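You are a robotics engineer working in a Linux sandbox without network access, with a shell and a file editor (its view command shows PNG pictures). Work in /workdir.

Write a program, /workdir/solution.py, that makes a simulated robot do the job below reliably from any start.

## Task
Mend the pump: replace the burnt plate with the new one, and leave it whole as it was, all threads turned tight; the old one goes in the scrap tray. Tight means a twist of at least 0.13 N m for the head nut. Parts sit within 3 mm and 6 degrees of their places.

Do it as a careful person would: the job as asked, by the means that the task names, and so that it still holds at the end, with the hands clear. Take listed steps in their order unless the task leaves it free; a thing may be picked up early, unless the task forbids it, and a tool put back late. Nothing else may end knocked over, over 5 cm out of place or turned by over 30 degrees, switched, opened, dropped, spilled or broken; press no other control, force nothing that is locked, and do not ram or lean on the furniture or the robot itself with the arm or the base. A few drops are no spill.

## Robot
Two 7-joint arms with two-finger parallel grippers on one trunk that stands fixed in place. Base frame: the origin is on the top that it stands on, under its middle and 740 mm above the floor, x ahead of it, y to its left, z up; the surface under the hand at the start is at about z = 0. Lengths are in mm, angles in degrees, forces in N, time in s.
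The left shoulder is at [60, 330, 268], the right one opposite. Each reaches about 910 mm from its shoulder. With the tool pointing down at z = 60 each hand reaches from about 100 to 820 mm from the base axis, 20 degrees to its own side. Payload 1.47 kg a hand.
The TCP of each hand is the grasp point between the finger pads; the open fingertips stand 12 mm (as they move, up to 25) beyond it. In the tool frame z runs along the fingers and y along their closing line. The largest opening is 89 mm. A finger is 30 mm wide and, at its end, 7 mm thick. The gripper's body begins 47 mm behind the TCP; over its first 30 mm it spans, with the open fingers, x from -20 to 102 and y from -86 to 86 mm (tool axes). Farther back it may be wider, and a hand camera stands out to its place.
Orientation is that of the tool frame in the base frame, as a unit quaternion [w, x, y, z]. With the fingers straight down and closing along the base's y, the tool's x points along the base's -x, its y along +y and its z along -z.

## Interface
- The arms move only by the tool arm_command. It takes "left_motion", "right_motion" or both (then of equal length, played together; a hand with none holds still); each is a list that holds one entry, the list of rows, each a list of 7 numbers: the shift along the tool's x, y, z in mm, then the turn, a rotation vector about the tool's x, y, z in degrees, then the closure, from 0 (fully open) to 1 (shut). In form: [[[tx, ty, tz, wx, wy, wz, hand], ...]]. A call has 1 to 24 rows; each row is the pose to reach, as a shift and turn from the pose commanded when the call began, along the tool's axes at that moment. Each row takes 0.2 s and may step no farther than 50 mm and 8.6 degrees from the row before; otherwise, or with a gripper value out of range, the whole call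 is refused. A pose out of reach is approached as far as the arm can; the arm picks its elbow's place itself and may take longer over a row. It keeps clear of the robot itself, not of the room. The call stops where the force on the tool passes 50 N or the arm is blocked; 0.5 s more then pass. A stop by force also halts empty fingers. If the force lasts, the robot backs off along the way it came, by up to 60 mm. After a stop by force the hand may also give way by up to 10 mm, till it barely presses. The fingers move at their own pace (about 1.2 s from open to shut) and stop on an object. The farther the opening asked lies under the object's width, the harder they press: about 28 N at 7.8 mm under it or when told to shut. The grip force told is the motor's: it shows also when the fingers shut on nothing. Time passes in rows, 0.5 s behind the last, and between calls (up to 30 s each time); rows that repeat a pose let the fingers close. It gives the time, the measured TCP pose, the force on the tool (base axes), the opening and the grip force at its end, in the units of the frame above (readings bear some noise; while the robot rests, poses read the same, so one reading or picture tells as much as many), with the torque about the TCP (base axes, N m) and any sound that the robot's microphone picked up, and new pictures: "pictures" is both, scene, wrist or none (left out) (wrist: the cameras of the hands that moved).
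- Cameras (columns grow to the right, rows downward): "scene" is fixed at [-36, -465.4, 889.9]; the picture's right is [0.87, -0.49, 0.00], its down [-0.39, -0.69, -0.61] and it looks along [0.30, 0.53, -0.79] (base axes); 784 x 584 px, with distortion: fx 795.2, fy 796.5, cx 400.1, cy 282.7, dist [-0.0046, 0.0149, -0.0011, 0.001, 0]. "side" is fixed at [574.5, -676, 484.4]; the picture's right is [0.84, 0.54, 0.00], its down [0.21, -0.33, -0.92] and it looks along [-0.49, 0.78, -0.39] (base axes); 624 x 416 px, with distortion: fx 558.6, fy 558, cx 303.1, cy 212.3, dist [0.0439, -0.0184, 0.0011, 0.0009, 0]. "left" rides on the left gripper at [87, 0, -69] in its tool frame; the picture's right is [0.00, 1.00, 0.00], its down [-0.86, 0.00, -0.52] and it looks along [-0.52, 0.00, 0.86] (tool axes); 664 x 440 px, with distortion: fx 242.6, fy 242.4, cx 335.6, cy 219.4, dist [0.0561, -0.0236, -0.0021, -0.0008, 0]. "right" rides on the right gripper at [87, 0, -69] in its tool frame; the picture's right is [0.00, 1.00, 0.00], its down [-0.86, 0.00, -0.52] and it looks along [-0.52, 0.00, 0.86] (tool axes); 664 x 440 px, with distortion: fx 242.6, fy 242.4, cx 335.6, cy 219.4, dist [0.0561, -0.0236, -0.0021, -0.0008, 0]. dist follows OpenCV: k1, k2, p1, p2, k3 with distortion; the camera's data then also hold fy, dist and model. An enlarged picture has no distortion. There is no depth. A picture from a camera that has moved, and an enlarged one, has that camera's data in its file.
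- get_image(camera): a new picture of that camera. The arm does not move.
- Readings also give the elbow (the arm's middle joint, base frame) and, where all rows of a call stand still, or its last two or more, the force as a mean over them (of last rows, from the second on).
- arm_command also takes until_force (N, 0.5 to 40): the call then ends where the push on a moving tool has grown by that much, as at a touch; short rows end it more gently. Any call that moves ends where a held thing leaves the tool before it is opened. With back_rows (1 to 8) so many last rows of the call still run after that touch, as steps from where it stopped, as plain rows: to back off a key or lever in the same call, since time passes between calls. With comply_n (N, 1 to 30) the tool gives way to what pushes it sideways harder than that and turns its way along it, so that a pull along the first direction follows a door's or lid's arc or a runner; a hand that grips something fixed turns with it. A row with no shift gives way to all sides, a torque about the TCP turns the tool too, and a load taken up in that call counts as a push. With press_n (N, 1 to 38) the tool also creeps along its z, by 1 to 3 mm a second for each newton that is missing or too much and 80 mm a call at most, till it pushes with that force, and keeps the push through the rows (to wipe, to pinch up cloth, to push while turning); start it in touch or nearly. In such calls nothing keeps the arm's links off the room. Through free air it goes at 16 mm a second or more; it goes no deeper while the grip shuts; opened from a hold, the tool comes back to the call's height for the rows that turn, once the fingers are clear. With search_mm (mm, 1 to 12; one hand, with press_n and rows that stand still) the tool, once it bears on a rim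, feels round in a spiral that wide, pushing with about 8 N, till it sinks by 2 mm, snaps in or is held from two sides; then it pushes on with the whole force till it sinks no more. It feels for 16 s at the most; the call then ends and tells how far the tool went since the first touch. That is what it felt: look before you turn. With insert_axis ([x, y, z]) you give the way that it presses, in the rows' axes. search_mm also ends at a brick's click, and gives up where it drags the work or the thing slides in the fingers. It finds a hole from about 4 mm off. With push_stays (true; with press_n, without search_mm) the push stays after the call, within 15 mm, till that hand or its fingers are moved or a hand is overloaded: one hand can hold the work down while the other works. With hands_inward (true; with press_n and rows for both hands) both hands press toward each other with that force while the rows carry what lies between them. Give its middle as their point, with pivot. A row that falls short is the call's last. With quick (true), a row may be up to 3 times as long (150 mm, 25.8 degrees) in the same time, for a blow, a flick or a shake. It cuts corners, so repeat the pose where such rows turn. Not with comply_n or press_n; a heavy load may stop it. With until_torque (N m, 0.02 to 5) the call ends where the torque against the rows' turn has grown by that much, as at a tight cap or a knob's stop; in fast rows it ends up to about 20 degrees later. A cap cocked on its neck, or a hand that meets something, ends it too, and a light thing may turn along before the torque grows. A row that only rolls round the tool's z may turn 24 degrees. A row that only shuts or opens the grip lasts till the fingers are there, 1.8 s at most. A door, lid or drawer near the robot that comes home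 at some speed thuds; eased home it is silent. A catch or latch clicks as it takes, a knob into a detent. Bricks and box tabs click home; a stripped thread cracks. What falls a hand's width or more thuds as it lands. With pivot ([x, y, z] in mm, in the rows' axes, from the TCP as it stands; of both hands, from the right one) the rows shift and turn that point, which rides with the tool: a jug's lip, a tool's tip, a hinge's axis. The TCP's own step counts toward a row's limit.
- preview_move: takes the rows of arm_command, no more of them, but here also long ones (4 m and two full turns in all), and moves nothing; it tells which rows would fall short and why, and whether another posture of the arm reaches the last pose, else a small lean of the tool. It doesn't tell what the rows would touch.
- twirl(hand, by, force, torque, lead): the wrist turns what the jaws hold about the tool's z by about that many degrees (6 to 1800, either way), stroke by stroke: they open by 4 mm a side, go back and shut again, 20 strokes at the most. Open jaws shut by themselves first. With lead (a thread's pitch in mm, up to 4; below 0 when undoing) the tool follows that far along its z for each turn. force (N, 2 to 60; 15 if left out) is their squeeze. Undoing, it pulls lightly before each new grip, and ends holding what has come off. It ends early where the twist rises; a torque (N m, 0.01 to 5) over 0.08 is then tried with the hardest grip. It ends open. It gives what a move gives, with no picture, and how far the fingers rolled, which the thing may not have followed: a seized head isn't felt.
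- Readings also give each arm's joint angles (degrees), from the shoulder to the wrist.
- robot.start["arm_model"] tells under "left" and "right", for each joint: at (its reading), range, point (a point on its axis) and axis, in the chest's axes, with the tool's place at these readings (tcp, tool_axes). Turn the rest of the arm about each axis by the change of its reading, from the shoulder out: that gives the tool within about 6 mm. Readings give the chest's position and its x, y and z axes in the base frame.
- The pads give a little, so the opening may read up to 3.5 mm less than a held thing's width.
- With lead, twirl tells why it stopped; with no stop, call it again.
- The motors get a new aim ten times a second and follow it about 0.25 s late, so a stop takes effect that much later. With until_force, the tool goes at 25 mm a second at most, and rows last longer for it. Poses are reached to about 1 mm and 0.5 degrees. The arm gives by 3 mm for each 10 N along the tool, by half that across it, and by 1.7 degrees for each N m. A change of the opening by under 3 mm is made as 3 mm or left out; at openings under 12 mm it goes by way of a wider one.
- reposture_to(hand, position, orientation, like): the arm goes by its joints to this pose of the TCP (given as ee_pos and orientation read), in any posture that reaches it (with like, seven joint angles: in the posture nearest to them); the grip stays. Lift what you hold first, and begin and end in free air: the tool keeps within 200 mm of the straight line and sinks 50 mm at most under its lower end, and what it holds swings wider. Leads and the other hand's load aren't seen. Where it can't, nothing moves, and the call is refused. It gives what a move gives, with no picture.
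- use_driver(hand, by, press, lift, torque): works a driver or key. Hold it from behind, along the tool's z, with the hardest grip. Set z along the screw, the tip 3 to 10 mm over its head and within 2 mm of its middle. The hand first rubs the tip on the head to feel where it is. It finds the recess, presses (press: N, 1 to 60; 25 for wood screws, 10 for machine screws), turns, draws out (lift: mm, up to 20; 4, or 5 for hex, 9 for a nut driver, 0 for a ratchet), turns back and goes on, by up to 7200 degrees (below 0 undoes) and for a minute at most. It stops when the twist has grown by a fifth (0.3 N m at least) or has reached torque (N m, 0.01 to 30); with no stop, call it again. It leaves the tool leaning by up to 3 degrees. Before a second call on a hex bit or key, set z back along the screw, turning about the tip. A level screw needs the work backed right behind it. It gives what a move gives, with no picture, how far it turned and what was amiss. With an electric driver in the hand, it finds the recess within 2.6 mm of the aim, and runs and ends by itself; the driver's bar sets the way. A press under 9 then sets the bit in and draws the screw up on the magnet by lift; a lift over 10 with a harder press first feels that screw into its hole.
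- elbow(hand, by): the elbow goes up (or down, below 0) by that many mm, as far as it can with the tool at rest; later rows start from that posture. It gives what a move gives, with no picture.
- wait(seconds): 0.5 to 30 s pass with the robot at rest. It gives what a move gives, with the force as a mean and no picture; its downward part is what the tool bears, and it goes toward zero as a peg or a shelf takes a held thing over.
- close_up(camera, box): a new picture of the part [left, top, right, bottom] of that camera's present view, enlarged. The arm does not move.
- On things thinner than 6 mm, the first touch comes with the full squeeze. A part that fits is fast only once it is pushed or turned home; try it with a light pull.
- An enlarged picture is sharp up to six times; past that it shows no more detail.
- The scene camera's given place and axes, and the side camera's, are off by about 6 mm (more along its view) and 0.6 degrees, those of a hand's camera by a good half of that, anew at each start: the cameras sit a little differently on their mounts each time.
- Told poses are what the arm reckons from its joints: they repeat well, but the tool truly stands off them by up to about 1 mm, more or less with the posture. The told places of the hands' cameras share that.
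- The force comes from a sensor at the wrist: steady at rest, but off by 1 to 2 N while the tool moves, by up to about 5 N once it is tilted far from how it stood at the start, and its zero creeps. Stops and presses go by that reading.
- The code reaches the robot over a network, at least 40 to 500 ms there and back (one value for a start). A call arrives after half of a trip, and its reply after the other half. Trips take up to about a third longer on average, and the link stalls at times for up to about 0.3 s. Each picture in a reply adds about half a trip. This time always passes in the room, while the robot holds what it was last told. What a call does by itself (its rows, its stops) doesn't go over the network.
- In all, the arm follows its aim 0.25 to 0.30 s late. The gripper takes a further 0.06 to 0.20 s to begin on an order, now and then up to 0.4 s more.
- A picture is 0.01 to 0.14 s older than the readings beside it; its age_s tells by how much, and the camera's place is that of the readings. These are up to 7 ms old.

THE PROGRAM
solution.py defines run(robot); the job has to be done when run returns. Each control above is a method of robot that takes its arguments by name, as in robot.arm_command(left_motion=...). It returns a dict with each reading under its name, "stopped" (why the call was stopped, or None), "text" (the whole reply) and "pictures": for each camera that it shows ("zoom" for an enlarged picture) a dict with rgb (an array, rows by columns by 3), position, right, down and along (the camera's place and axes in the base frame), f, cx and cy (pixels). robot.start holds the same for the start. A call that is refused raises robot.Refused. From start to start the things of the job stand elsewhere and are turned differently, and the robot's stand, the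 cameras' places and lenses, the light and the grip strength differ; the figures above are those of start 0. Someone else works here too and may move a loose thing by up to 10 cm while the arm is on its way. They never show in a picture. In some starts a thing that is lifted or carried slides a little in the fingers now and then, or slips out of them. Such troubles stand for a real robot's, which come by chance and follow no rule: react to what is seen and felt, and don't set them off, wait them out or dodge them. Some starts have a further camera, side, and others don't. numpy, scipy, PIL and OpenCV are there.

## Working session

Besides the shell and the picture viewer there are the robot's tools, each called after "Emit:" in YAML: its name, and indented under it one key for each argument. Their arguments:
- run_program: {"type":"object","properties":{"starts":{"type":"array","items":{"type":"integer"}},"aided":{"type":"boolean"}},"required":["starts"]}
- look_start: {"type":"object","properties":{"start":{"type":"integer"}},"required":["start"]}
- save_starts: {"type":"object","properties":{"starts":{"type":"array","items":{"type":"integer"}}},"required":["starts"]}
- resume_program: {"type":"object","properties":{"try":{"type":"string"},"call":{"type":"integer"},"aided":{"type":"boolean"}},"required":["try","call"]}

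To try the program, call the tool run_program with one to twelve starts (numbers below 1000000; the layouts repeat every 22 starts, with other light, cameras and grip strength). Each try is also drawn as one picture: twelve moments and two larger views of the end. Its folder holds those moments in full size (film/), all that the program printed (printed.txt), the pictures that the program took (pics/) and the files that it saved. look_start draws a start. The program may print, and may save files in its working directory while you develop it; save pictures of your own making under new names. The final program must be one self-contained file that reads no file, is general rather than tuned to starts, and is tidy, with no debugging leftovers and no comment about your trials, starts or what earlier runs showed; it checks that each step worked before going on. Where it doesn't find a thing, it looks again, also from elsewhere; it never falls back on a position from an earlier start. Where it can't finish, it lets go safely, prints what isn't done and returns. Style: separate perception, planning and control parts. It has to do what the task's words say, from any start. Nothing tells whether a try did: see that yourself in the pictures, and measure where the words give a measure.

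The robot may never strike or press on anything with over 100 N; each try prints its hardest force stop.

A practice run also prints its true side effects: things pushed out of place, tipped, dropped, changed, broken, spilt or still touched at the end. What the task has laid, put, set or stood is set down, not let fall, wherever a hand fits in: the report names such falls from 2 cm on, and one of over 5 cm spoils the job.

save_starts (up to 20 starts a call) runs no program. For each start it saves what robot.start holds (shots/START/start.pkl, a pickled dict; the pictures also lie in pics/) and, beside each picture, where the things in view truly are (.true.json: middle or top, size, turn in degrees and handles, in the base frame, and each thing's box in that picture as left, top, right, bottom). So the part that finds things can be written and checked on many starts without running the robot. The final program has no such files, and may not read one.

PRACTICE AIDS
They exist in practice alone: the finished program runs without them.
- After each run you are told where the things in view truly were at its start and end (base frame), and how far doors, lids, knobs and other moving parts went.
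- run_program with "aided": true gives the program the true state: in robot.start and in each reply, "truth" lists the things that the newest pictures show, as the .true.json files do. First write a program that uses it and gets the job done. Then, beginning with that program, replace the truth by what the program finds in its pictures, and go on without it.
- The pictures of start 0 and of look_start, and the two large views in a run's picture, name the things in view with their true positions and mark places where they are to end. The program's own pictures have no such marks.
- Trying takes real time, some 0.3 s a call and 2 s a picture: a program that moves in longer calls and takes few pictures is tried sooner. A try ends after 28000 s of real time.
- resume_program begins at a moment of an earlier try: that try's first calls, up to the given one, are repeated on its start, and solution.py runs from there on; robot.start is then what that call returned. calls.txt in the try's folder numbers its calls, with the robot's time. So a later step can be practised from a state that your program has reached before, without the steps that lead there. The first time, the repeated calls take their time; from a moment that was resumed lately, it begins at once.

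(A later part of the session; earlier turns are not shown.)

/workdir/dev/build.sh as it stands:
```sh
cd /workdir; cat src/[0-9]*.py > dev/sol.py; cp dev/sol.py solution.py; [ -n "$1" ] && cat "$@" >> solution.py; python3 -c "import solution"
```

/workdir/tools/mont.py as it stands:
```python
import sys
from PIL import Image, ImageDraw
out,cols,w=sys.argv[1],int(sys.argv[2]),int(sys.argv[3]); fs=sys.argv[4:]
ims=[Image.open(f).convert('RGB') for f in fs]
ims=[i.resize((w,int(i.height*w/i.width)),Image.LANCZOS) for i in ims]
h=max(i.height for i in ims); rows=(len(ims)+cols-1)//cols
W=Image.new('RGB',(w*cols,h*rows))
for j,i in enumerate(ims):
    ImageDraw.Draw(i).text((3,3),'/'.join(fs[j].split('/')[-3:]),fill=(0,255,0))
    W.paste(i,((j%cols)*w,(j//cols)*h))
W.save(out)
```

Emit:
run_program:
  starts: [162,176,177,178,180,182,184,186,188,190,194,197]

```text
start 162: the program ran to its end; ended at 1025 s after 539 calls; force stops 0; side effects: none; picture: runs/039_start162/film.png
truly, at the start (base frame, mm): new plate middle [344.0, -382.0, 5.0], turned -114.0 degrees; finned cylinder head middle [200.0, -170.0, 106.0], turned -90.0 degrees; red air shroud middle [200.0, -170.0, 133.0], turned -90.0 degrees; head nut middle [167.0, -123.0, 133.0], turned -90.0 degrees; head nut middle [233.0, -123.0, 133.0], turned -90.0 degrees; head nut middle [167.0, -217.0, 133.0], turned -90.0 degrees; head nut middle [233.0, -217.0, 133.0], turned -90.0 degrees; burnt plate middle [200.0, -170.0, 85.0], turned -90.0 degrees; scrap top [150.0, 159.0, 4.0], turned -106.0 degrees; pump leaflet middle [553.0, -190.0, 133.0], turned -90.0 degrees
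truly, at the end (base frame, mm): new plate middle [201.0, -170.0, 85.0], turned -90.0 degrees; finned cylinder head middle [201.0, -170.0, 106.0], turned -90.0 degrees; red air shroud middle [201.0, -171.0, 133.0], turned -90.0 degrees; head nut middle [167.0, -123.0, 142.0], turned 34.0 degrees; head nut middle [350.0, -81.0, 8.0], turned -91.0 degrees; head nut middle [230.0, -365.0, 8.0], turned -172.0 degrees; head nut middle [350.0, -186.0, 8.0], turned -91.0 degrees; burnt plate middle [150.0, 157.0, 9.0], turned -106.0 degrees; scrap top [150.0, 159.0, 4.0], turned -106.0 degrees
Not done. Gave up while bringing the first nut to its seat: row 1 steps farther than a row can; nothing moved.

start 176: the program ran to its end; ended at 1536 s after 721 calls; force stops 0; side effects: none; picture: runs/039_start176/film.png
truly, at the start (base frame, mm): new plate middle [184.0, -221.0, 5.0], turned -135.0 degrees; finned cylinder head middle [200.0, -70.0, 106.0], turned -90.0 degrees; red air shroud middle [200.0, -70.0, 133.0], turned -90.0 degrees; head nut middle [167.0, -23.0, 133.0], turned -90.0 degrees; head nut middle [233.0, -23.0, 133.0], turned -90.0 degrees; head nut middle [167.0, -117.0, 133.0], turned -90.0 degrees; head nut middle [233.0, -117.0, 133.0], turned -90.0 degrees; burnt plate middle [200.0, -70.0, 85.0], turned -90.0 degrees; scrap top [213.0, 283.0, 4.0], turned -104.0 degrees; pump leaflet middle [468.0, 98.0, 133.0], turned -78.0 degrees; scrap tray middle [213.0, 283.0, 11.0], turned -104.0 degrees
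truly, at the end (base frame, mm): new plate middle [201.0, -70.0, 85.0], turned -90.0 degrees; finned cylinder head middle [201.0, -71.0, 106.0], turned -90.0 degrees; red air shroud middle [201.0, -70.0, 133.0], turned -90.0 degrees; head nut middle [167.0, -23.0, 133.0], turned 35.0 degrees; head nut middle [233.0, -23.0, 133.0], turned 23.0 degrees; head nut middle [167.0, -117.0, 133.0], turned 28.0 degrees; head nut middle [233.0, -117.0, 133.0], turned 16.0 degrees; burnt plate middle [220.0, 266.0, 9.0], turned -103.0 degrees; scrap top [213.0, 283.0, 4.0], turned -104.0 degrees
While getting the new plate within reach: it did not slide as planned.
The first nut is tight at 0.22 N m.
The second nut is tight at 0.21 N m.
The third nut is tight at 0.21 N m.
The fourth nut is tight at 0.22 N m.
The pump is mended, and the burnt plate is in the scrap tray.

start 177: the program ran to its end; ended at 1981 s after 877 calls; force stops 0; side effects: none; picture: runs/039_start177/film.png
truly, at the start (base frame, mm): new plate middle [104.0, -653.0, 5.0], turned -36.0 degrees; finned cylinder head middle [200.0, -470.0, 106.0], turned -90.0 degrees; red air shroud middle [200.0, -470.0, 133.0], turned -90.0 degrees; head nut middle [167.0, -423.0, 133.0], turned -90.0 degrees; head nut middle [233.0, -423.0, 133.0], turned -90.0 degrees; head nut middle [167.0, -517.0, 133.0], turned -90.0 degrees; head nut middle [233.0, -517.0, 133.0], turned -90.0 degrees; burnt plate middle [200.0, -470.0, 85.0], turned -90.0 degrees; scrap top [170.0, -162.0, 4.0], turned -80.0 degrees; red-handled valve middle [265.0, 39.0, 38.0], turned -90.0 degrees; push-in gauge middle [217.0, 39.0, 32.0], turned -90.0 degrees; push-in coupler middle [272.0, 93.0, 40.0],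 turned -90.0 degrees; white flow valve middle [211.0, 93.0, 35.0], turned -90.0 degrees; bronze silencer middle [162.0, 39.0, 36.0], turned -90.0 degrees; push-in coupler middle [272.0, 147.0, 40.0], turned -90.0 degrees; black end cap middle [162.0, 93.0, 23.0], turned -90.0 degrees
truly, at the end (base frame, mm): new plate middle [201.0, -471.0, 85.0], turned -90.0 degrees; finned cylinder head middle [199.0, -470.0, 106.0], turned -91.0 degrees; red air shroud middle [200.0, -471.0, 133.0], turned -90.0 degrees; head nut middle [167.0, -423.0, 133.0], turned -77.0 degrees; head nut middle [233.0, -423.0, 133.0], turned -6.0 degrees; head nut middle [167.0, -517.0, 133.0], turned 25.0 degrees; head nut middle [233.0, -517.0, 133.0], turned 42.0 degrees; burnt plate middle [170.0, -164.0, 9.0], turned 100.0 degrees; scrap top [170.0, -162.0, 4.0], turned -80.0 degrees
While bringing the third nut aside: the third nut has slipped out.
Looking for the third nut.
Looking for the third nut.
Looking for the third nut.
Looking for the third nut.
The first nut is tight at 0.19 N m.
The second nut is tight at 0.19 N m.
The third nut is tight at 0.24 N m.
The fourth nut is tight at 0.22 N m.
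The pump is mended, and the burnt plate is in the scrap tray.

start 178: the program ran to its end; ended at 712 s after 318 calls; force stops 0; side effects: none; picture: runs/039_start178/film.png
truly, at the start (base frame, mm): new plate middle [138.0, -533.0, 5.0], turned -85.0 degrees; finned cylinder head middle [250.0, -420.0, 106.0], turned -90.0 degrees; red air shroud middle [250.0, -420.0, 133.0], turned -90.0 degrees; head nut middle [217.0, -373.0, 133.0], turned -90.0 degrees; head nut middle [283.0, -373.0, 133.0], turned -90.0 degrees; head nut middle [217.0, -467.0, 133.0], turned -90.0 degrees; head nut middle [283.0, -467.0, 133.0], turned -90.0 degrees; burnt plate middle [250.0, -420.0, 85.0], turned -90.0 degrees; scrap top [191.0, -170.0, 4.0], turned -57.0 degrees; red-handled valve middle [316.0, 89.0, 38.0], turned -90.0 degrees; push-in gauge middle [267.0, 89.0, 32.0], turned -90.0 degrees; bronze silencer middle [212.0, 89.0, 36.0], turned -90.0 degrees; push-in coupler middle [322.0, 143.0, 40.0], turned -90.0 degrees; white flow valve middle [261.0, 143.0, 35.0], turned -90.0 degrees; pump leaflet middle [508.0, -235.0, 133.0], turned -93.0 degrees; black end cap middle [212.0, 143.0, 23.0], turned -90.0 degrees
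truly, at the end (base frame, mm): 
While bringing the second nut aside: the second nut has slipped out.
Looking for the second nut.
While bringing the second nut aside: no hand can get at it where it seems to be.
Looking for the second nut.
While bringing the second nut aside: no hand can get at it where it seems to be.
Looking for the second nut.
While bringing the second nut aside: no hand can get at it where it seems to be.
Looking for the second nut.
While bringing the second nut aside: no hand can get at it where it seems to be.
Looking for the second nut.
While bringing the second nut aside: no hand can get at it where it seems to be.
Looking for the second nut.
While bringing the second nut aside: no hand can get at it where it seems to be.
Looking for the second nut.
While bringing the second nut aside: no hand can get at it where it seems to be.
Looking for the second nut.
While bringing the second nut aside: no hand can get at it where it seems to be.
Looking for the second nut.
While bringing the second nut aside: no hand can get at it where it seems to be.
Looking for the second nut.
While bringing the second nut aside: no hand can get at it where it seems to be.
Looking for the second nut.
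While bringing the second nut aside: no hand can get at it where it seems to be.
Looking for the second nut.
While bringing the second nut aside: no hand can get at it where it seems to be.
Looking for the second nut.
While bringing the second nut aside: no hand can get at it where it seems to be.
Looking for the second nut.
While bringing the second nut aside: no hand can get at it where it seems to be.
Looking for the second nut.
While bringing the second nut aside: no hand can get at it where it seems to be.
Looking for the second nut.
While bringing the second nut aside: no hand can get at it where it seems to be.
Looking for the second nut.
While bringing the second nut aside: no hand can get at it where it seems to be.
Looking for the second nut.
While bringing the second nut aside: no hand can get at it where it seems to be.
Looking for the second nut.
While bringing the second nut aside: no hand can get at it where it seems to be.
Not done. Gave up while bringing the second nut aside: it did not work after several tries.

start 180: the program ran to its end; ended at 1766 s after 760 calls; force stops 0; side effects: none; picture: runs/039_start180/film.png
truly, at the start (base frame, mm): new plate middle [173.0, -682.0, 5.0], turned -102.0 degrees; finned cylinder head middle [200.0, -470.0, 106.0], turned -90.0 degrees; red air shroud middle [200.0, -470.0, 133.0], turned -90.0 degrees; head nut middle [167.0, -423.0, 133.0], turned -90.0 degrees; head nut middle [233.0, -423.0, 133.0], turned -90.0 degrees; head nut middle [167.0, -517.0, 133.0], turned -90.0 degrees; head nut middle [233.0, -517.0, 133.0], turned -90.0 degrees; burnt plate middle [200.0, -470.0, 85.0], turned -90.0 degrees; scrap top [169.0, -180.0, 4.0], turned -93.0 degrees; red-handled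 valve middle [266.0, 39.0, 38.0], turned -90.0 degrees; push-in gauge middle [217.0, 39.0, 32.0], turned -90.0 degrees; push-in coupler middle [272.0, 93.0, 40.0], turned -90.0 degrees; white flow valve middle [211.0, 93.0, 35.0], turned -90.0 degrees; bronze silencer middle [162.0, 39.0, 36.0], turned -90.0 degrees; push-in coupler middle [272.0, 147.0, 40.0], turned -90.0 degrees; black end cap middle [162.0, 93.0, 23.0], turned -90.0 degrees
truly, at the end (base frame, mm): new plate middle [200.0, -470.0, 85.0], turned 90.0 degrees; finned cylinder head middle [200.0, -471.0, 106.0], turned -90.0 degrees; red air shroud middle [201.0, -470.0, 133.0], turned -90.0 degrees; head nut middle [167.0, -423.0, 133.0], turned -76.0 degrees; head nut middle [233.0, -423.0, 133.0], turned -6.0 degrees; head nut middle [167.0, -517.0, 133.0], turned 24.0 degrees; head nut middle [233.0, -517.0, 133.0], turned 37.0 degrees; burnt plate middle [170.0, -182.0, 9.0], turned 87.0 degrees; scrap top [169.0, -180.0, 4.0], turned -93.0 degrees
The first nut is tight at 0.23 N m.
The second nut is tight at 0.20 N m.
The third nut is tight at 0.23 N m.
The fourth nut is tight at 0.24 N m.
The pump is mended, and the burnt plate is in the scrap tray.

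start 182: the program ran to its end; ended at 1375 s after 707 calls; force stops 0; side effects: none; picture: runs/039_start182/film.png
truly, at the start (base frame, mm): new plate middle [101.0, -196.0, 5.0], turned 127.0 degrees; finned cylinder head middle [200.0, -70.0, 106.0], turned -90.0 degrees; red air shroud middle [200.0, -70.0, 133.0], turned -90.0 degrees; head nut middle [167.0, -23.0, 133.0], turned -90.0 degrees; head nut middle [233.0, -23.0, 133.0], turned -90.0 degrees; head nut middle [167.0, -117.0, 133.0], turned -90.0 degrees; head nut middle [233.0, -117.0, 133.0], turned -90.0 degrees; burnt plate middle [200.0, -70.0, 85.0], turned -90.0 degrees; scrap top [83.0, 155.0, 4.0], turned -101.0 degrees; pump leaflet middle [573.0, -24.0, 133.0], turned -91.0 degrees
truly, at the end (base frame, mm): new plate middle [199.0, -71.0, 85.0], turned -90.0 degrees; finned cylinder head middle [199.0, -71.0, 106.0], turned -90.0 degrees; red air shroud middle [200.0, -71.0, 133.0], turned -90.0 degrees; head nut middle [167.0, -23.0, 133.0], turned 35.0 degrees; head nut middle [233.0, -23.0, 133.0], turned 23.0 degrees; head nut middle [167.0, -117.0, 133.0], turned 28.0 degrees; head nut middle [233.0, -117.0, 133.0], turned 19.0 degrees; burnt plate middle [90.0, 141.0, 9.0], turned -101.0 degrees; scrap top [83.0, 155.0, 4.0], turned -101.0 degrees; small parts box lid middle [-323.0, -940.0, 201.0], turned to -0.0 degrees (shut 0.0, open 150.0); small parts box middle [-323.0, -940.0, 176.0], turned -142.0 degrees
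truly, parts that move: small parts box lid turns from 0 (shut) to 150 (open) degrees: -0 at the start, -0 to -0 on the way, -0 at the end
The first nut is tight at 0.25 N m.
The second nut is tight at 0.21 N m.
The third nut is tight at 0.21 N m.
The fourth nut is tight at 0.22 N m.
The pump is mended, and the burnt plate is in the scrap tray.

start 184: the program ran to its end; ended at 1550 s after 767 calls; force stops 0; side effects: none; picture: runs/039_start184/film.png
truly, at the start (base frame, mm): new plate middle [344.0, -382.0, 5.0], turned -114.0 degrees; finned cylinder head middle [200.0, -170.0, 106.0], turned -90.0 degrees; red air shroud middle [200.0, -170.0, 133.0], turned -90.0 degrees; head nut middle [167.0, -123.0, 133.0], turned -90.0 degrees; head nut middle [233.0, -123.0, 133.0], turned -90.0 degrees; head nut middle [167.0, -217.0, 133.0], turned -90.0 degrees; head nut middle [233.0, -217.0, 133.0], turned -90.0 degrees; burnt plate middle [200.0, -170.0, 85.0], turned -90.0 degrees; scrap top [150.0, 159.0, 4.0], turned -106.0 degrees; pump leaflet middle [553.0, -190.0, 133.0], turned -90.0 degrees; scrap tray middle [150.0, 159.0, 11.0], turned -106.0 degrees
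truly, at the end (base frame, mm): new plate middle [200.0, -169.0, 85.0], turned -90.0 degrees; finned cylinder head middle [200.0, -171.0, 106.0], turned -90.0 degrees; red air shroud middle [200.0, -170.0, 133.0], turned -90.0 degrees; head nut middle [167.0, -123.0, 133.0], turned 26.0 degrees; head nut middle [233.0, -123.0, 133.0], turned 12.0 degrees; head nut middle [167.0, -217.0, 133.0], turned -64.0 degrees; head nut middle [233.0, -217.0, 133.0], turned 0.0 degrees; burnt plate middle [155.0, 162.0, 9.0], turned -108.0 degrees; scrap top [150.0, 159.0, 4.0], turned -106.0 degrees
While bringing the new plate to its seat: the jaws did not close on it.
Looking for the new plate.
The first nut is tight at 0.21 N m.
The second nut is tight at 0.21 N m.
The third nut is tight at 0.20 N m.
The fourth nut is tight at 0.22 N m.
The pump is mended, and the burnt plate is in the scrap tray.

start 186: the program ran to its end; ended at 1575 s after 789 calls; force stops 0; side effects: none; picture: runs/039_start186/film.png
truly, at the start (base frame, mm): new plate middle [197.0, -367.0, 5.0], turned 64.0 degrees; finned cylinder head middle [250.0, -220.0, 106.0], turned -90.0 degrees; red air shroud middle [250.0, -220.0, 133.0], turned -90.0 degrees; head nut middle [217.0, -173.0, 133.0], turned -90.0 degrees; head nut middle [283.0, -173.0, 133.0], turned -90.0 degrees; head nut middle [217.0, -267.0, 133.0], turned -90.0 degrees; head nut middle [283.0, -267.0, 133.0], turned -90.0 degrees; burnt plate middle [250.0, -220.0, 85.0], turned -90.0 degrees; scrap top [228.0, 115.0, 4.0], turned -113.0 degrees; pump leaflet middle [546.0, -66.0, 133.0], turned -103.0 degrees; scrap tray middle [228.0, 115.0, 11.0], turned -113.0 degrees
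truly, at the end (base frame, mm): new plate middle [250.0, -220.0, 85.0], turned 90.0 degrees; finned cylinder head middle [251.0, -220.0, 106.0], turned -89.0 degrees; red air shroud middle [250.0, -220.0, 133.0], turned -89.0 degrees; head nut middle [217.0, -173.0, 133.0], turned 7.0 degrees; head nut middle [283.0, -173.0, 133.0], turned -3.0 degrees; head nut middle [217.0, -267.0, 133.0], turned -75.0 degrees; head nut middle [283.0, -267.0, 133.0], turned 39.0 degrees; burnt plate middle [229.0, 115.0, 9.0], turned -113.0 degrees; scrap top [228.0, 115.0, 4.0], turned -113.0 degrees
While getting the new plate within reach: it did not slide as planned.
While bringing the shroud aside: it has slid in the fingers.
The first nut is tight at 0.20 N m.
The second nut is tight at 0.24 N m.
The third nut is tight at 0.20 N m.
The fourth nut is tight at 0.23 N m.
The pump is mended, and the burnt plate is in the scrap tray.

start 188: the program ran to its end; ended at 979 s after 507 calls; force stops 0; side effects: none; picture: runs/039_start188/film.png
truly, at the start (base frame, mm): new plate middle [318.0, -211.0, 5.0], turned 82.0 degrees; finned cylinder head middle [200.0, -120.0, 106.0], turned -90.0 degrees; red air shroud middle [200.0, -120.0, 133.0], turned -90.0 degrees; head nut middle [167.0, -73.0, 133.0], turned -90.0 degrees; head nut middle [233.0, -73.0, 133.0], turned -90.0 degrees; head nut middle [167.0, -167.0, 133.0], turned -90.0 degrees; head nut middle [233.0, -167.0, 133.0], turned -90.0 degrees; burnt plate middle [200.0, -120.0, 85.0], turned -90.0 degrees; scrap top [171.0, 145.0, 4.0], turned -92.0 degrees; pump leaflet middle [538.0, -69.0, 133.0], turned -97.0 degrees
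truly, at the end (base frame, mm): new plate middle [200.0, -120.0, 85.0], turned 90.0 degrees; finned cylinder head middle [18.0, 196.0, 16.0], turned -43.0 degrees; red air shroud middle [320.0, 135.0, 11.0], turned -90.0 degrees; head nut middle [304.0, 30.0, 8.0], turned -90.0 degrees; head nut middle [349.0, -30.0, 8.0], turned -90.0 degrees; head nut middle [365.0, 30.0, 8.0], turned -60.0 degrees; head nut middle [350.0, -120.0, 8.0], turned -90.0 degrees; burnt plate middle [174.0, 147.0, 9.0], turned -90.0 degrees; scrap top [171.0, 145.0, 4.0], turned -92.0 degrees; scrap tray middle [171.0, 145.0, 11.0], turned -92.0 degrees; bronze silencer middle [162.0, 389.0, 36.0], turned -90.0 degrees; push-in gauge middle [217.0, 389.0, 32.0], turned -90.0 degrees; black end cap middle [162.0, 443.0, 23.0], turned -90.0 degrees; red-handled valve middle [265.0, 389.0, 38.0], turned -90.0 degrees; white flow valve middle [211.0, 443.0, 35.0], turned -90.0 degrees; yellow dust plug middle [162.0, 497.0, 20.0], turned -90.0 degrees
truly, parts that move: small parts box lid turns from 0 (shut) to 150 (open) degrees: -0 at the start, -0 to -0 on the way, -0 at the end
 the cylinder head to its seat: the arm fell short of a pose.
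While bringing the cylinder head to its seat: the arm fell short of a pose.
While bringing the cylinder head to its seat: the arm fell short of a pose.
While bringing the cylinder head to its seat: the arm fell short of a pose.
While bringing the cylinder head to its seat: the arm fell short of a pose.
While bringing the cylinder head to its seat: the arm fell short of a pose.
While bringing the cylinder head to its seat: the arm fell short of a pose.
While bringing the cylinder head to its seat: the arm fell short of a pose.
While bringing the cylinder head to its seat: the arm fell short of a pose.
While bringing the cylinder head to its seat: the arm fell short of a pose.
While bringing the cylinder head to its seat: the arm fell short of a pose.
While bringing the cylinder head to its seat: the arm fell short of a pose.
While bringing the cylinder head to its seat: the arm fell short of a pose.
While bringing the cylinder head to its seat: the arm fell short of a pose.
While bringing the cylinder head to its seat: the arm fell short of a pose.
Not done. Gave up while bringing the cylinder head to its seat: it did not work after several tries.
While taking the hands clear: the arm fell short of a pose.
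While taking the hands clear: the arm fell short of a pose.
While taking the hands clear: the arm fell short of a pose.
While taking the hands clear: the arm fell short of a pose.
While taking the hands clear: the arm fell short of a pose.
While taking the hands clear: the arm fell short of a pose.
While taking the hands clear: the arm fell short of a pose.
While taking the hands clear: the arm fell short of a pose.
While taking the hands clear: the arm fell short of a pose.
While taking the hands clear: the arm fell short of a pose.
While taking the hands clear: the arm fell short of a pose.
While taking the hands clear: the arm fell short of a pose.
While taking the hands clear: the arm fell short of a pose.
While taking the hands clear: the arm fell short of a pose.
While taking the hands clear: the arm fell short of a pose.
While taking the hands clear: the arm fell short of a pose.
While taking the hands clear: the arm fell short of a pose.
While taking the hands clear: the arm fell short of a pose.
While taking the hands clear: the arm fell short of a pose.
While taking the hands clear: the arm fell short of a pose.
The hands could not be taken clear: it did not work after several tries.

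start 190: the program ran to its end; ended at 1598 s after 770 calls; force stops 0; side effects: none; picture: runs/039_start190/film.png
truly, at the start (base frame, mm): new plate middle [269.0, -348.0, 5.0], turned 173.0 degrees; finned cylinder head middle [200.0, -170.0, 106.0], turned -90.0 degrees; red air shroud middle [200.0, -170.0, 133.0], turned -90.0 degrees; head nut middle [167.0, -123.0, 133.0], turned -90.0 degrees; head nut middle [233.0, -123.0, 133.0], turned -90.0 degrees; head nut middle [167.0, -217.0, 133.0], turned -90.0 degrees; head nut middle [233.0, -217.0, 133.0], turned -90.0 degrees; burnt plate middle [200.0, -170.0, 85.0], turned -90.0 degrees; scrap top [201.0, 109.0, 4.0], turned -92.0 degrees; pump leaflet middle [491.0, -39.0, 133.0], turned -91.0 degrees; scrap tray middle [201.0, 109.0, 11.0], turned -92.0 degrees
truly, at the end (base frame, mm): new plate middle [199.0, -170.0, 85.0], turned -90.0 degrees; finned cylinder head middle [199.0, -171.0, 106.0], turned -90.0 degrees; red air shroud middle [199.0, -170.0, 133.0], turned -90.0 degrees; head nut middle [167.0, -123.0, 133.0], turned 28.0 degrees; head nut middle [233.0, -123.0, 133.0], turned 8.0 degrees; head nut middle [167.0, -217.0, 133.0], turned -51.0 degrees; head nut middle [233.0, -217.0, 133.0], turned 0.0 degrees; burnt plate middle [202.0, 112.0, 9.0], turned -90.0 degrees; scrap top [201.0, 109.0, 4.0], turned -92.0 degrees
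The first nut is tight at 0.23 N m.
The second nut is tight at 0.20 N m.
The third nut is tight at 0.20 N m.
The fourth nut is tight at 0.28 N m.
The pump is mended, and the burnt plate is in the scrap tray.

start 194: the program ran to its end; ended at 1370 s after 734 calls; force stops 0; side effects: none; picture: runs/039_start194/film.png
truly, at the start (base frame, mm): new plate middle [113.0, -213.0, 5.0], turned -176.0 degrees; finned cylinder head middle [200.0, -70.0, 106.0], turned -90.0 degrees; red air shroud middle [200.0, -70.0, 133.0], turned -90.0 degrees; head nut middle [167.0, -23.0, 133.0], turned -90.0 degrees; head nut middle [233.0, -23.0, 133.0], turned -90.0 degrees; head nut middle [167.0, -117.0, 133.0], turned -90.0 degrees; head nut middle [233.0, -117.0, 133.0], turned -90.0 degrees; burnt plate middle [200.0, -70.0, 85.0], turned -90.0 degrees; scrap top [258.0, 245.0, 4.0], turned -116.0 degrees; pump leaflet middle [571.0, -38.0, 133.0], turned -89.0 degrees; scrap tray middle [258.0, 245.0, 11.0], turned -116.0 degrees
truly, at the end (base frame, mm): new plate middle [200.0, -69.0, 85.0], turned -90.0 degrees; finned cylinder head middle [200.0, -69.0, 106.0], turned -90.0 degrees; red air shroud middle [200.0, -69.0, 133.0], turned -90.0 degrees; head nut middle [167.0, -23.0, 133.0], turned 78.0 degrees; head nut middle [233.0, -23.0, 133.0], turned 48.0 degrees; head nut middle [167.0, -117.0, 133.0], turned 26.0 degrees; head nut middle [233.0, -117.0, 133.0], turned 16.0 degrees; burnt plate middle [260.0, 246.0, 9.0], turned -114.0 degrees; scrap top [258.0, 245.0, 4.0], turned -116.0 degrees; small parts box lid middle [-323.0, -940.0, 201.0], turned to -0.0 degrees (shut 0.0, open 150.0); small parts box middle [-323.0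, -940.0, 176.0], turned -142.0 degrees
truly, parts that move: small parts box lid turns from 0 (shut) to 150 (open) degrees: -0 at the start, -0 to -0 on the way, -0 at the end
While getting the new plate within reach: it did not slide as planned.
The first nut is tight at 0.24 N m.
The second nut is tight at 0.22 N m.
While bringing the third nut to its seat: the third nut has slipped out.
Looking for the third nut.
While bringing the third nut to its seat: the jaws did not close on it.
Looking for the third nut.
The third nut is tight at 0.22 N m.
The fourth nut is tight at 0.22 N m.
The pump is mended, and the burnt plate is in the scrap tray.

start 197: the program ran to its end; ended at 1967 s after 875 calls; force stops 0; side effects: none; picture: runs/039_start197/film.png
truly, at the start (base frame, mm): new plate middle [79.0, -189.0, 5.0], turned 48.0 degrees; finned cylinder head middle [200.0, -220.0, 106.0], turned -90.0 degrees; red air shroud middle [200.0, -220.0, 133.0], turned -90.0 degrees; head nut middle [167.0, -173.0, 133.0], turned -90.0 degrees; head nut middle [233.0, -173.0, 133.0], turned -90.0 degrees; head nut middle [167.0, -267.0, 133.0], turned -90.0 degrees; head nut middle [233.0, -267.0, 133.0], turned -90.0 degrees; burnt plate middle [200.0, -220.0, 85.0], turned -90.0 degrees; scrap top [251.0, 125.0, 4.0], turned -70.0 degrees; pump leaflet middle [528.0, -222.0, 133.0], turned -81.0 degrees; scrap tray middle [251.0, 125.0, 11.0], turned -70.0 degrees
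truly, at the end (base frame, mm): new plate middle [200.0, -220.0, 85.0], turned 90.0 degrees; finned cylinder head middle [200.0, -221.0, 106.0], turned -90.0 degrees; red air shroud middle [200.0, -220.0, 133.0], turned -90.0 degrees; head nut middle [167.0, -173.0, 133.0], turned -40.0 degrees; head nut middle [233.0, -173.0, 133.0], turned 4.0 degrees; head nut middle [167.0, -267.0, 133.0], turned -65.0 degrees; head nut middle [233.0, -267.0, 133.0], turned -74.0 degrees; burnt plate middle [253.0, 121.0, 9.0], turned -72.0 degrees; scrap top [251.0, 125.0, 4.0], turned -70.0 degrees
While getting the new plate within reach: the arm cannot reach there.
The first nut is tight at 0.23 N m.
The second nut is tight at 0.21 N m.
The third nut is tight at 0.23 N m.
The fourth nut is tight at 0.21 N m.
The pump is mended, and the burnt plate is in the scrap tray.
```

```bash
cd /workdir; cp solution.py solution_v039.py; rm -rf src_v039; cp -r src src_v039; echo 162; tail -16 runs/039_start162/calls.txt | tr '\n' ';'; ls runs/039_start162/pics | grep png | sort -n | tail -4 | tr '\n' ' '; echo; echo 178; ls runs/039_start178/pics | grep png | sort -n | sed -n 14,50p | tr '\n' ' '; echo; echo 188; uniq -c runs/039_start188/printed.txt | cut -c1-150; tail -95 runs/039_start188/calls.txt | awk '{printf "%s:%s:%s ", $1,$2,substr($4,1,4)}'; ls runs/039_start188/pics | grep png | sort -n | tail -12 | tr '\n' ' '
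```

```text
162
523 993.5 s preview_move;524 994.4 s arm_command;525 997.0 s arm_command;526 998.5 s arm_command;527 1003.3 s arm_command;528 1004.3 s arm_command;529 1005.2 s arm_command;530 1007.3 s arm_command;531 1009.1 s arm_command;532 1010.5 s arm_command;533 1015.5 s arm_command;534 1016.5 s elbow;535 1021.9 s arm_command;536 1022.9 s elbow;537 1024.2 s arm_command;538 1025.1 s elbow;558_zoom.png 562_zoom.png 571_zoom.png 575_zoom.png 
178
052_right.png 056_zoom.png 057_right.png 061_zoom.png 167_zoom.png 171_zoom.png 179_zoom.png 182_zoom.png 237_zoom.png 240_zoom.png 241_zoom.png 242_zoom.png 243_zoom.png 244_zoom.png 248_zoom.png 249_zoom.png 250_zoom.png 251_zoom.png 252_zoom.png 258_zoom.png 259_zoom.png 260_zoom.png 263_zoom.png 264_zoom.png 267_zoom.png 268_zoom.png 269_zoom.png 270_zoom.png 271_zoom.png 277_zoom.png 278_zoom.png 279_zoom.png 282_zoom.png 283_zoom.png 286_zoom.png 287_zoom.png 288_zoom.png 
188
      1 While bringing the cylinder head to its seat: the hand met something on its way down.
      1 Looking for the cylinder head.
      1 While bringing the cylinder head to its seat: the arm fell short of a pose.
      1 Looking for the cylinder head.
      1 While bringing the cylinder head to its seat: the arm cannot reach there.
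      1 While bringing the cylinder head to its seat: the arm fell short of a pose.
      1 Looking for the cylinder head.
      1 While bringing the cylinder head to its seat: the arm fell short of a pose.
      1 Looking for the cylinder head.
     15 While bringing the cylinder head to its seat: the arm fell short of a pose.
      1 Not done. Gave up while bringing the cylinder head to its seat: it did not work after several tries.
     20 While taking the hands clear: the arm fell short of a pose.
      1 The hands could not be taken clear: it did not work after several tries.
413:817.0:elbo 414:817.5:clos 415:818.0:prev 416:818.9:arm_ 417:823.6:arm_ 418:825.0:arm_ 419:826.8:prev 420:828.4:arm_ 421:829.5:elbo 422:829.7:clos 423:833.0:arm_ 424:836.6:arm_ 425:837.8:elbo 426:841.0:arm_ 427:842.1:elbo 428:842.4:clos 429:842.9:clos 430:844.7:clos 431:847.0:prev 432:848.0:arm_ 433:851.2:arm_ 434:852.3:elbo 435:854.0:prev 436:858.1:arm_ 437:859.2:elbo 438:859.4:clos 439:859.9:prev 440:860.8:arm_ 441:871.0:arm_ 442:874.2:arm_ 443:876.1:arm_ 444:878.1:arm_ 445:879.2:arm_ 446:881.2:arm_ 447:885.5:arm_ 448:886.6:elbo 449:887.3:prev 450:891.9:arm_ 451:892.9:elbo 452:893.1:clos 453:894.8:arm_ 454:900.9:arm_ 455:902.2:elbo 456:906.2:arm_ 457:907.3:elbo 458:907.5:clos 459:908.1:clos 460:910.0:clos 461:912.2:prev 462:917.8:arm_ 463:921.5:arm_ 464:922.6:elbo 465:924.0:arm_ 466:925.3:elbo 467:925.5:clos 468:926.0:prev 469:927.0:arm_ 470:932.0:arm_ 471:933.6:arm_ 472:941.8:arm_ 473:943.2:arm_ 474:944.2:arm_ 475:945.3:arm_ 476:946.3:arm_ 477:947.4:arm_ 478:948.5:arm_ 479:949.5:arm_ 480:950.6:arm_ 481:951.6:arm_ 482:952.6:arm_ 483:953.7:arm_ 484:954.7:arm_ 485:955.7:arm_ 486:956.8:arm_ 487:957.9:arm_ 488:958.9:arm_ 489:960.0:arm_ 490:961.0:arm_ 491:962.1:arm_ 492:963.1:arm_ 493:964.1:arm_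 494:965.2:arm_ 495:966.2:arm_ 496:967.2:arm_ 497:968.3:arm_ 498:969.4:arm_ 499:970.4:arm_ 500:971.4:arm_ 501:972.5:arm_ 502:973.5:arm_ 503:974.5:arm_ 504:975.6:arm_ 505:976.7:arm_ 506:977.7:arm_ 507:978.7:arm_ 460_zoom.png 466_zoom.png 474_zoom.png 480_zoom.png 481_zoom.png 482_zoom.png 491_zoom.png 506_zoom.png 512_zoom.png 513_zoom.png 514_zoom.png 521_zoom.png 
```

View /workdir/runs/039_start188/film.png

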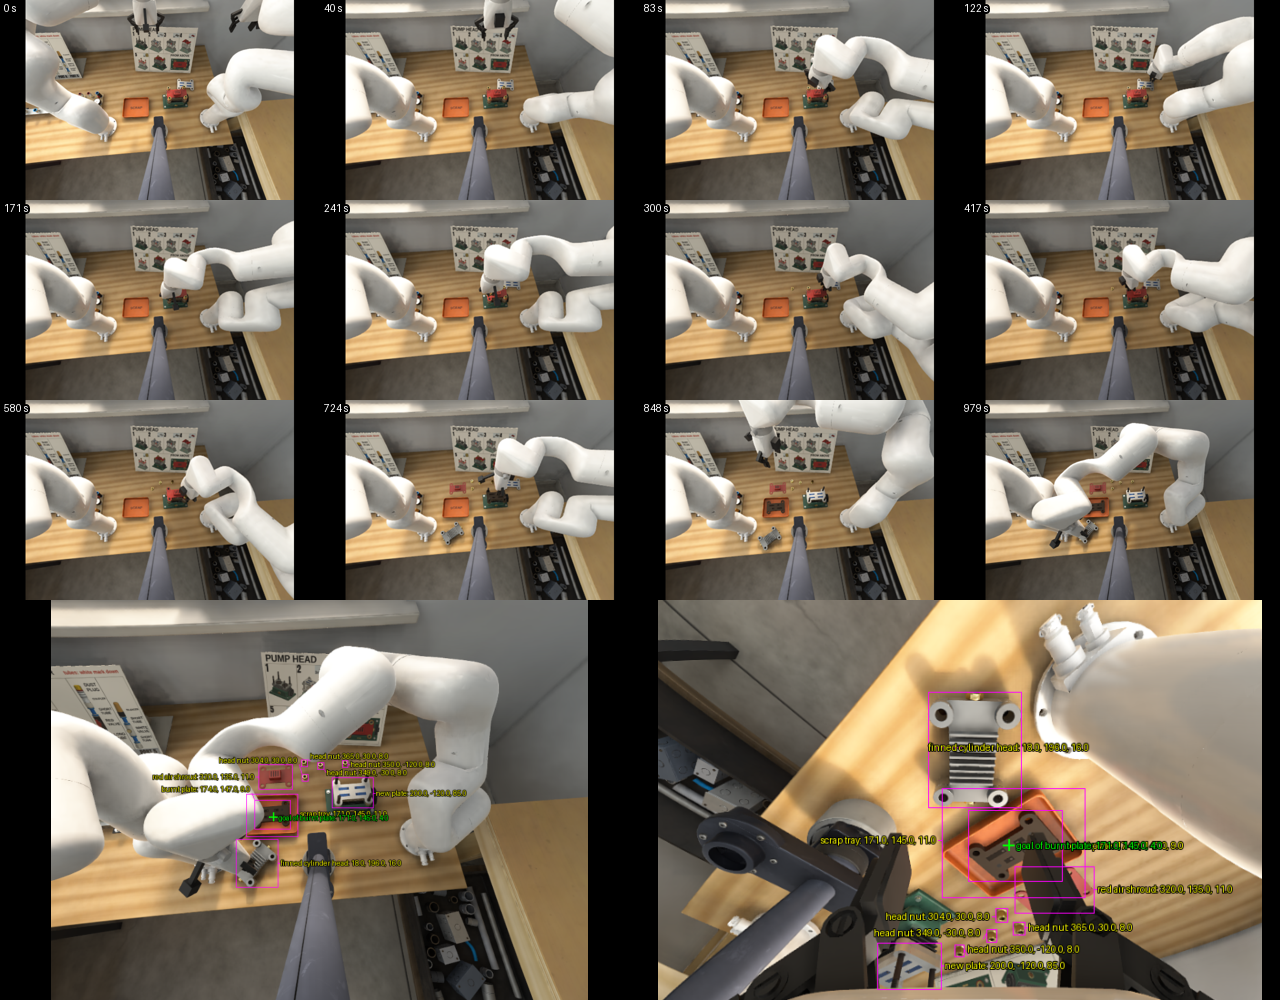

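```bash
cd /workdir && P=runs/039_start178/pics; python3 tools/mont.py view/m178.png 4 340 $P/237_zoom.png $P/240_zoom.png $P/241_zoom.png $P/242_zoom.png $P/244_zoom.png $P/248_zoom.png $P/249_zoom.png $P/258_zoom.png $P/259_zoom.png $P/260_zoom.png $P/263_zoom.png $P/264_zoom.png; cat > dev/e29.py <<'EOF'


def run(robot):
    s = robot.start
    print(s['stopped'], '|', [l for l in s['text'].split('\n') if not l.startswith(('left_', 'chest', 'truth'))])
    print([(t['name'], t.get('centre'), t.get('tilt')) for t in s.get('truth') or [] if 'nut' in t['name']])
EOF
sh dev/build.sh dev/e29.py
```

```text
(no output)
```

View /workdir/view/m178.png

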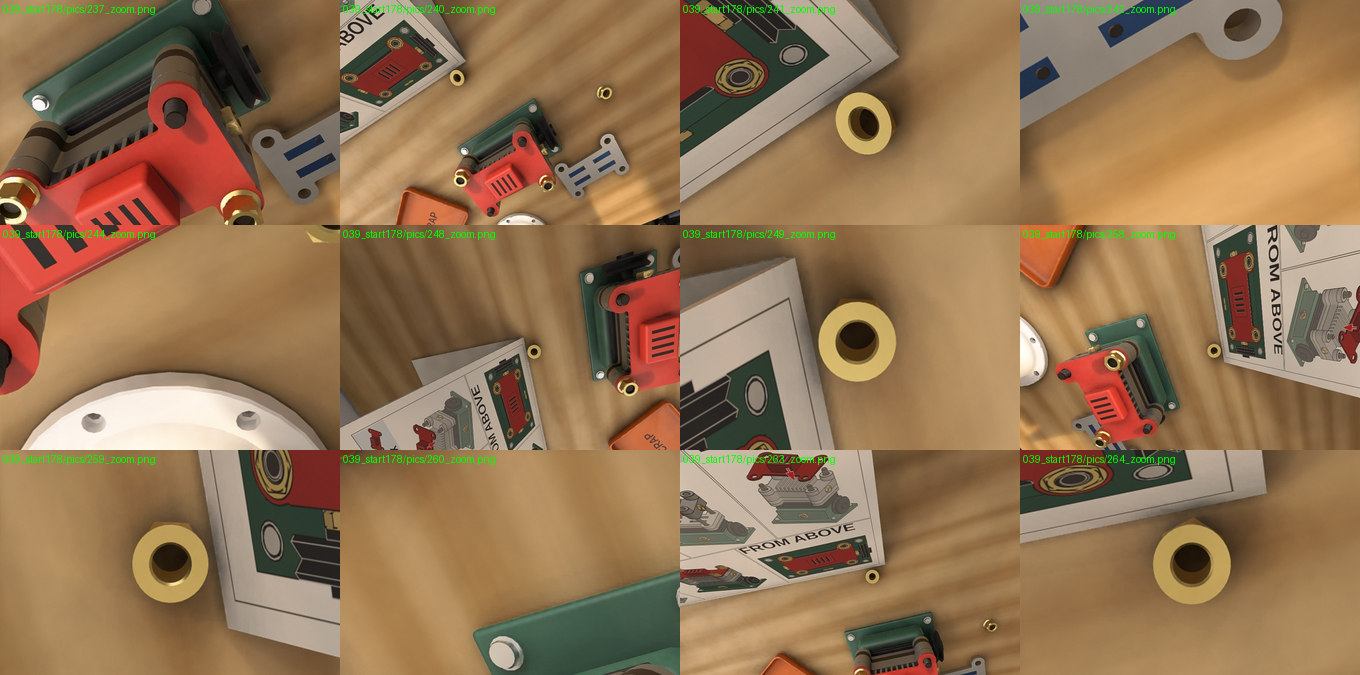

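Emit:
resume_program:
  try: "039_start162"
  call: 532

```text
start 162: the program ran to its end; ended at 1010 s after 0 calls; force stops 0; side effects: none; picture: runs/040_start162/film.png
truly, at the start (base frame, mm): new plate middle [344.0, -382.0, 5.0], turned -114.0 degrees; finned cylinder head middle [200.0, -170.0, 106.0], turned -90.0 degrees; red air shroud middle [200.0, -170.0, 133.0], turned -90.0 degrees; head nut middle [167.0, -123.0, 133.0], turned -90.0 degrees; head nut middle [233.0, -123.0, 133.0], turned -90.0 degrees; head nut middle [167.0, -217.0, 133.0], turned -90.0 degrees; head nut middle [233.0, -217.0, 133.0], turned -90.0 degrees; burnt plate middle [200.0, -170.0, 85.0], turned -90.0 degrees; scrap top [150.0, 159.0, 4.0], turned -106.0 degrees; pump leaflet middle [553.0, -190.0, 133.0], turned -90.0 degrees
truly, at the end (base frame, mm): new plate middle [201.0, -170.0, 85.0], turned -90.0 degrees; finned cylinder head middle [201.0, -170.0, 106.0], turned -90.0 degrees; red air shroud middle [201.0, -171.0, 133.0], turned -90.0 degrees; head nut middle [167.0, -123.0, 142.0], turned 34.0 degrees; head nut middle [350.0, -81.0, 8.0], turned -91.0 degrees; head nut middle [230.0, -365.0, 8.0], turned -172.0 degrees; head nut middle [350.0, -186.0, 8.0], turned -91.0 degrees; burnt plate middle [150.0, 157.0, 9.0], turned -106.0 degrees; scrap top [150.0, 159.0, 4.0], turned -106.0 degrees; scrap tray middle [150.0, 159.0, 11.0], turned -106.0 degrees; pump leaflet middle [553.0, -190.0, 133.0], turned -90.0 degrees
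None | ['t: 1010.2', 'right_ee_pos: [161.3, -133.4, 161.6]', 'right_orientation: [0.07, -0.026, 0.989, 0.13]', 'right_force: [0.0, -0.5, 0.8]', 'right_mean force: [0.04, -0.48, 0.74]', 'right_torque: [-0.01, 0.03, 0.03]', 'right_width: 39.2', 'right_gripper_force: 0.1', 'right_joint angles: [52.2, -78.5, 13.7, 181.0, 17.5, 60.9, -132.4]', 'right_elbow: [-120.1, -541.0, 376.0]', "right joints allow a turn about the tool's z of: [60.0, -40.0]"]
[]
```

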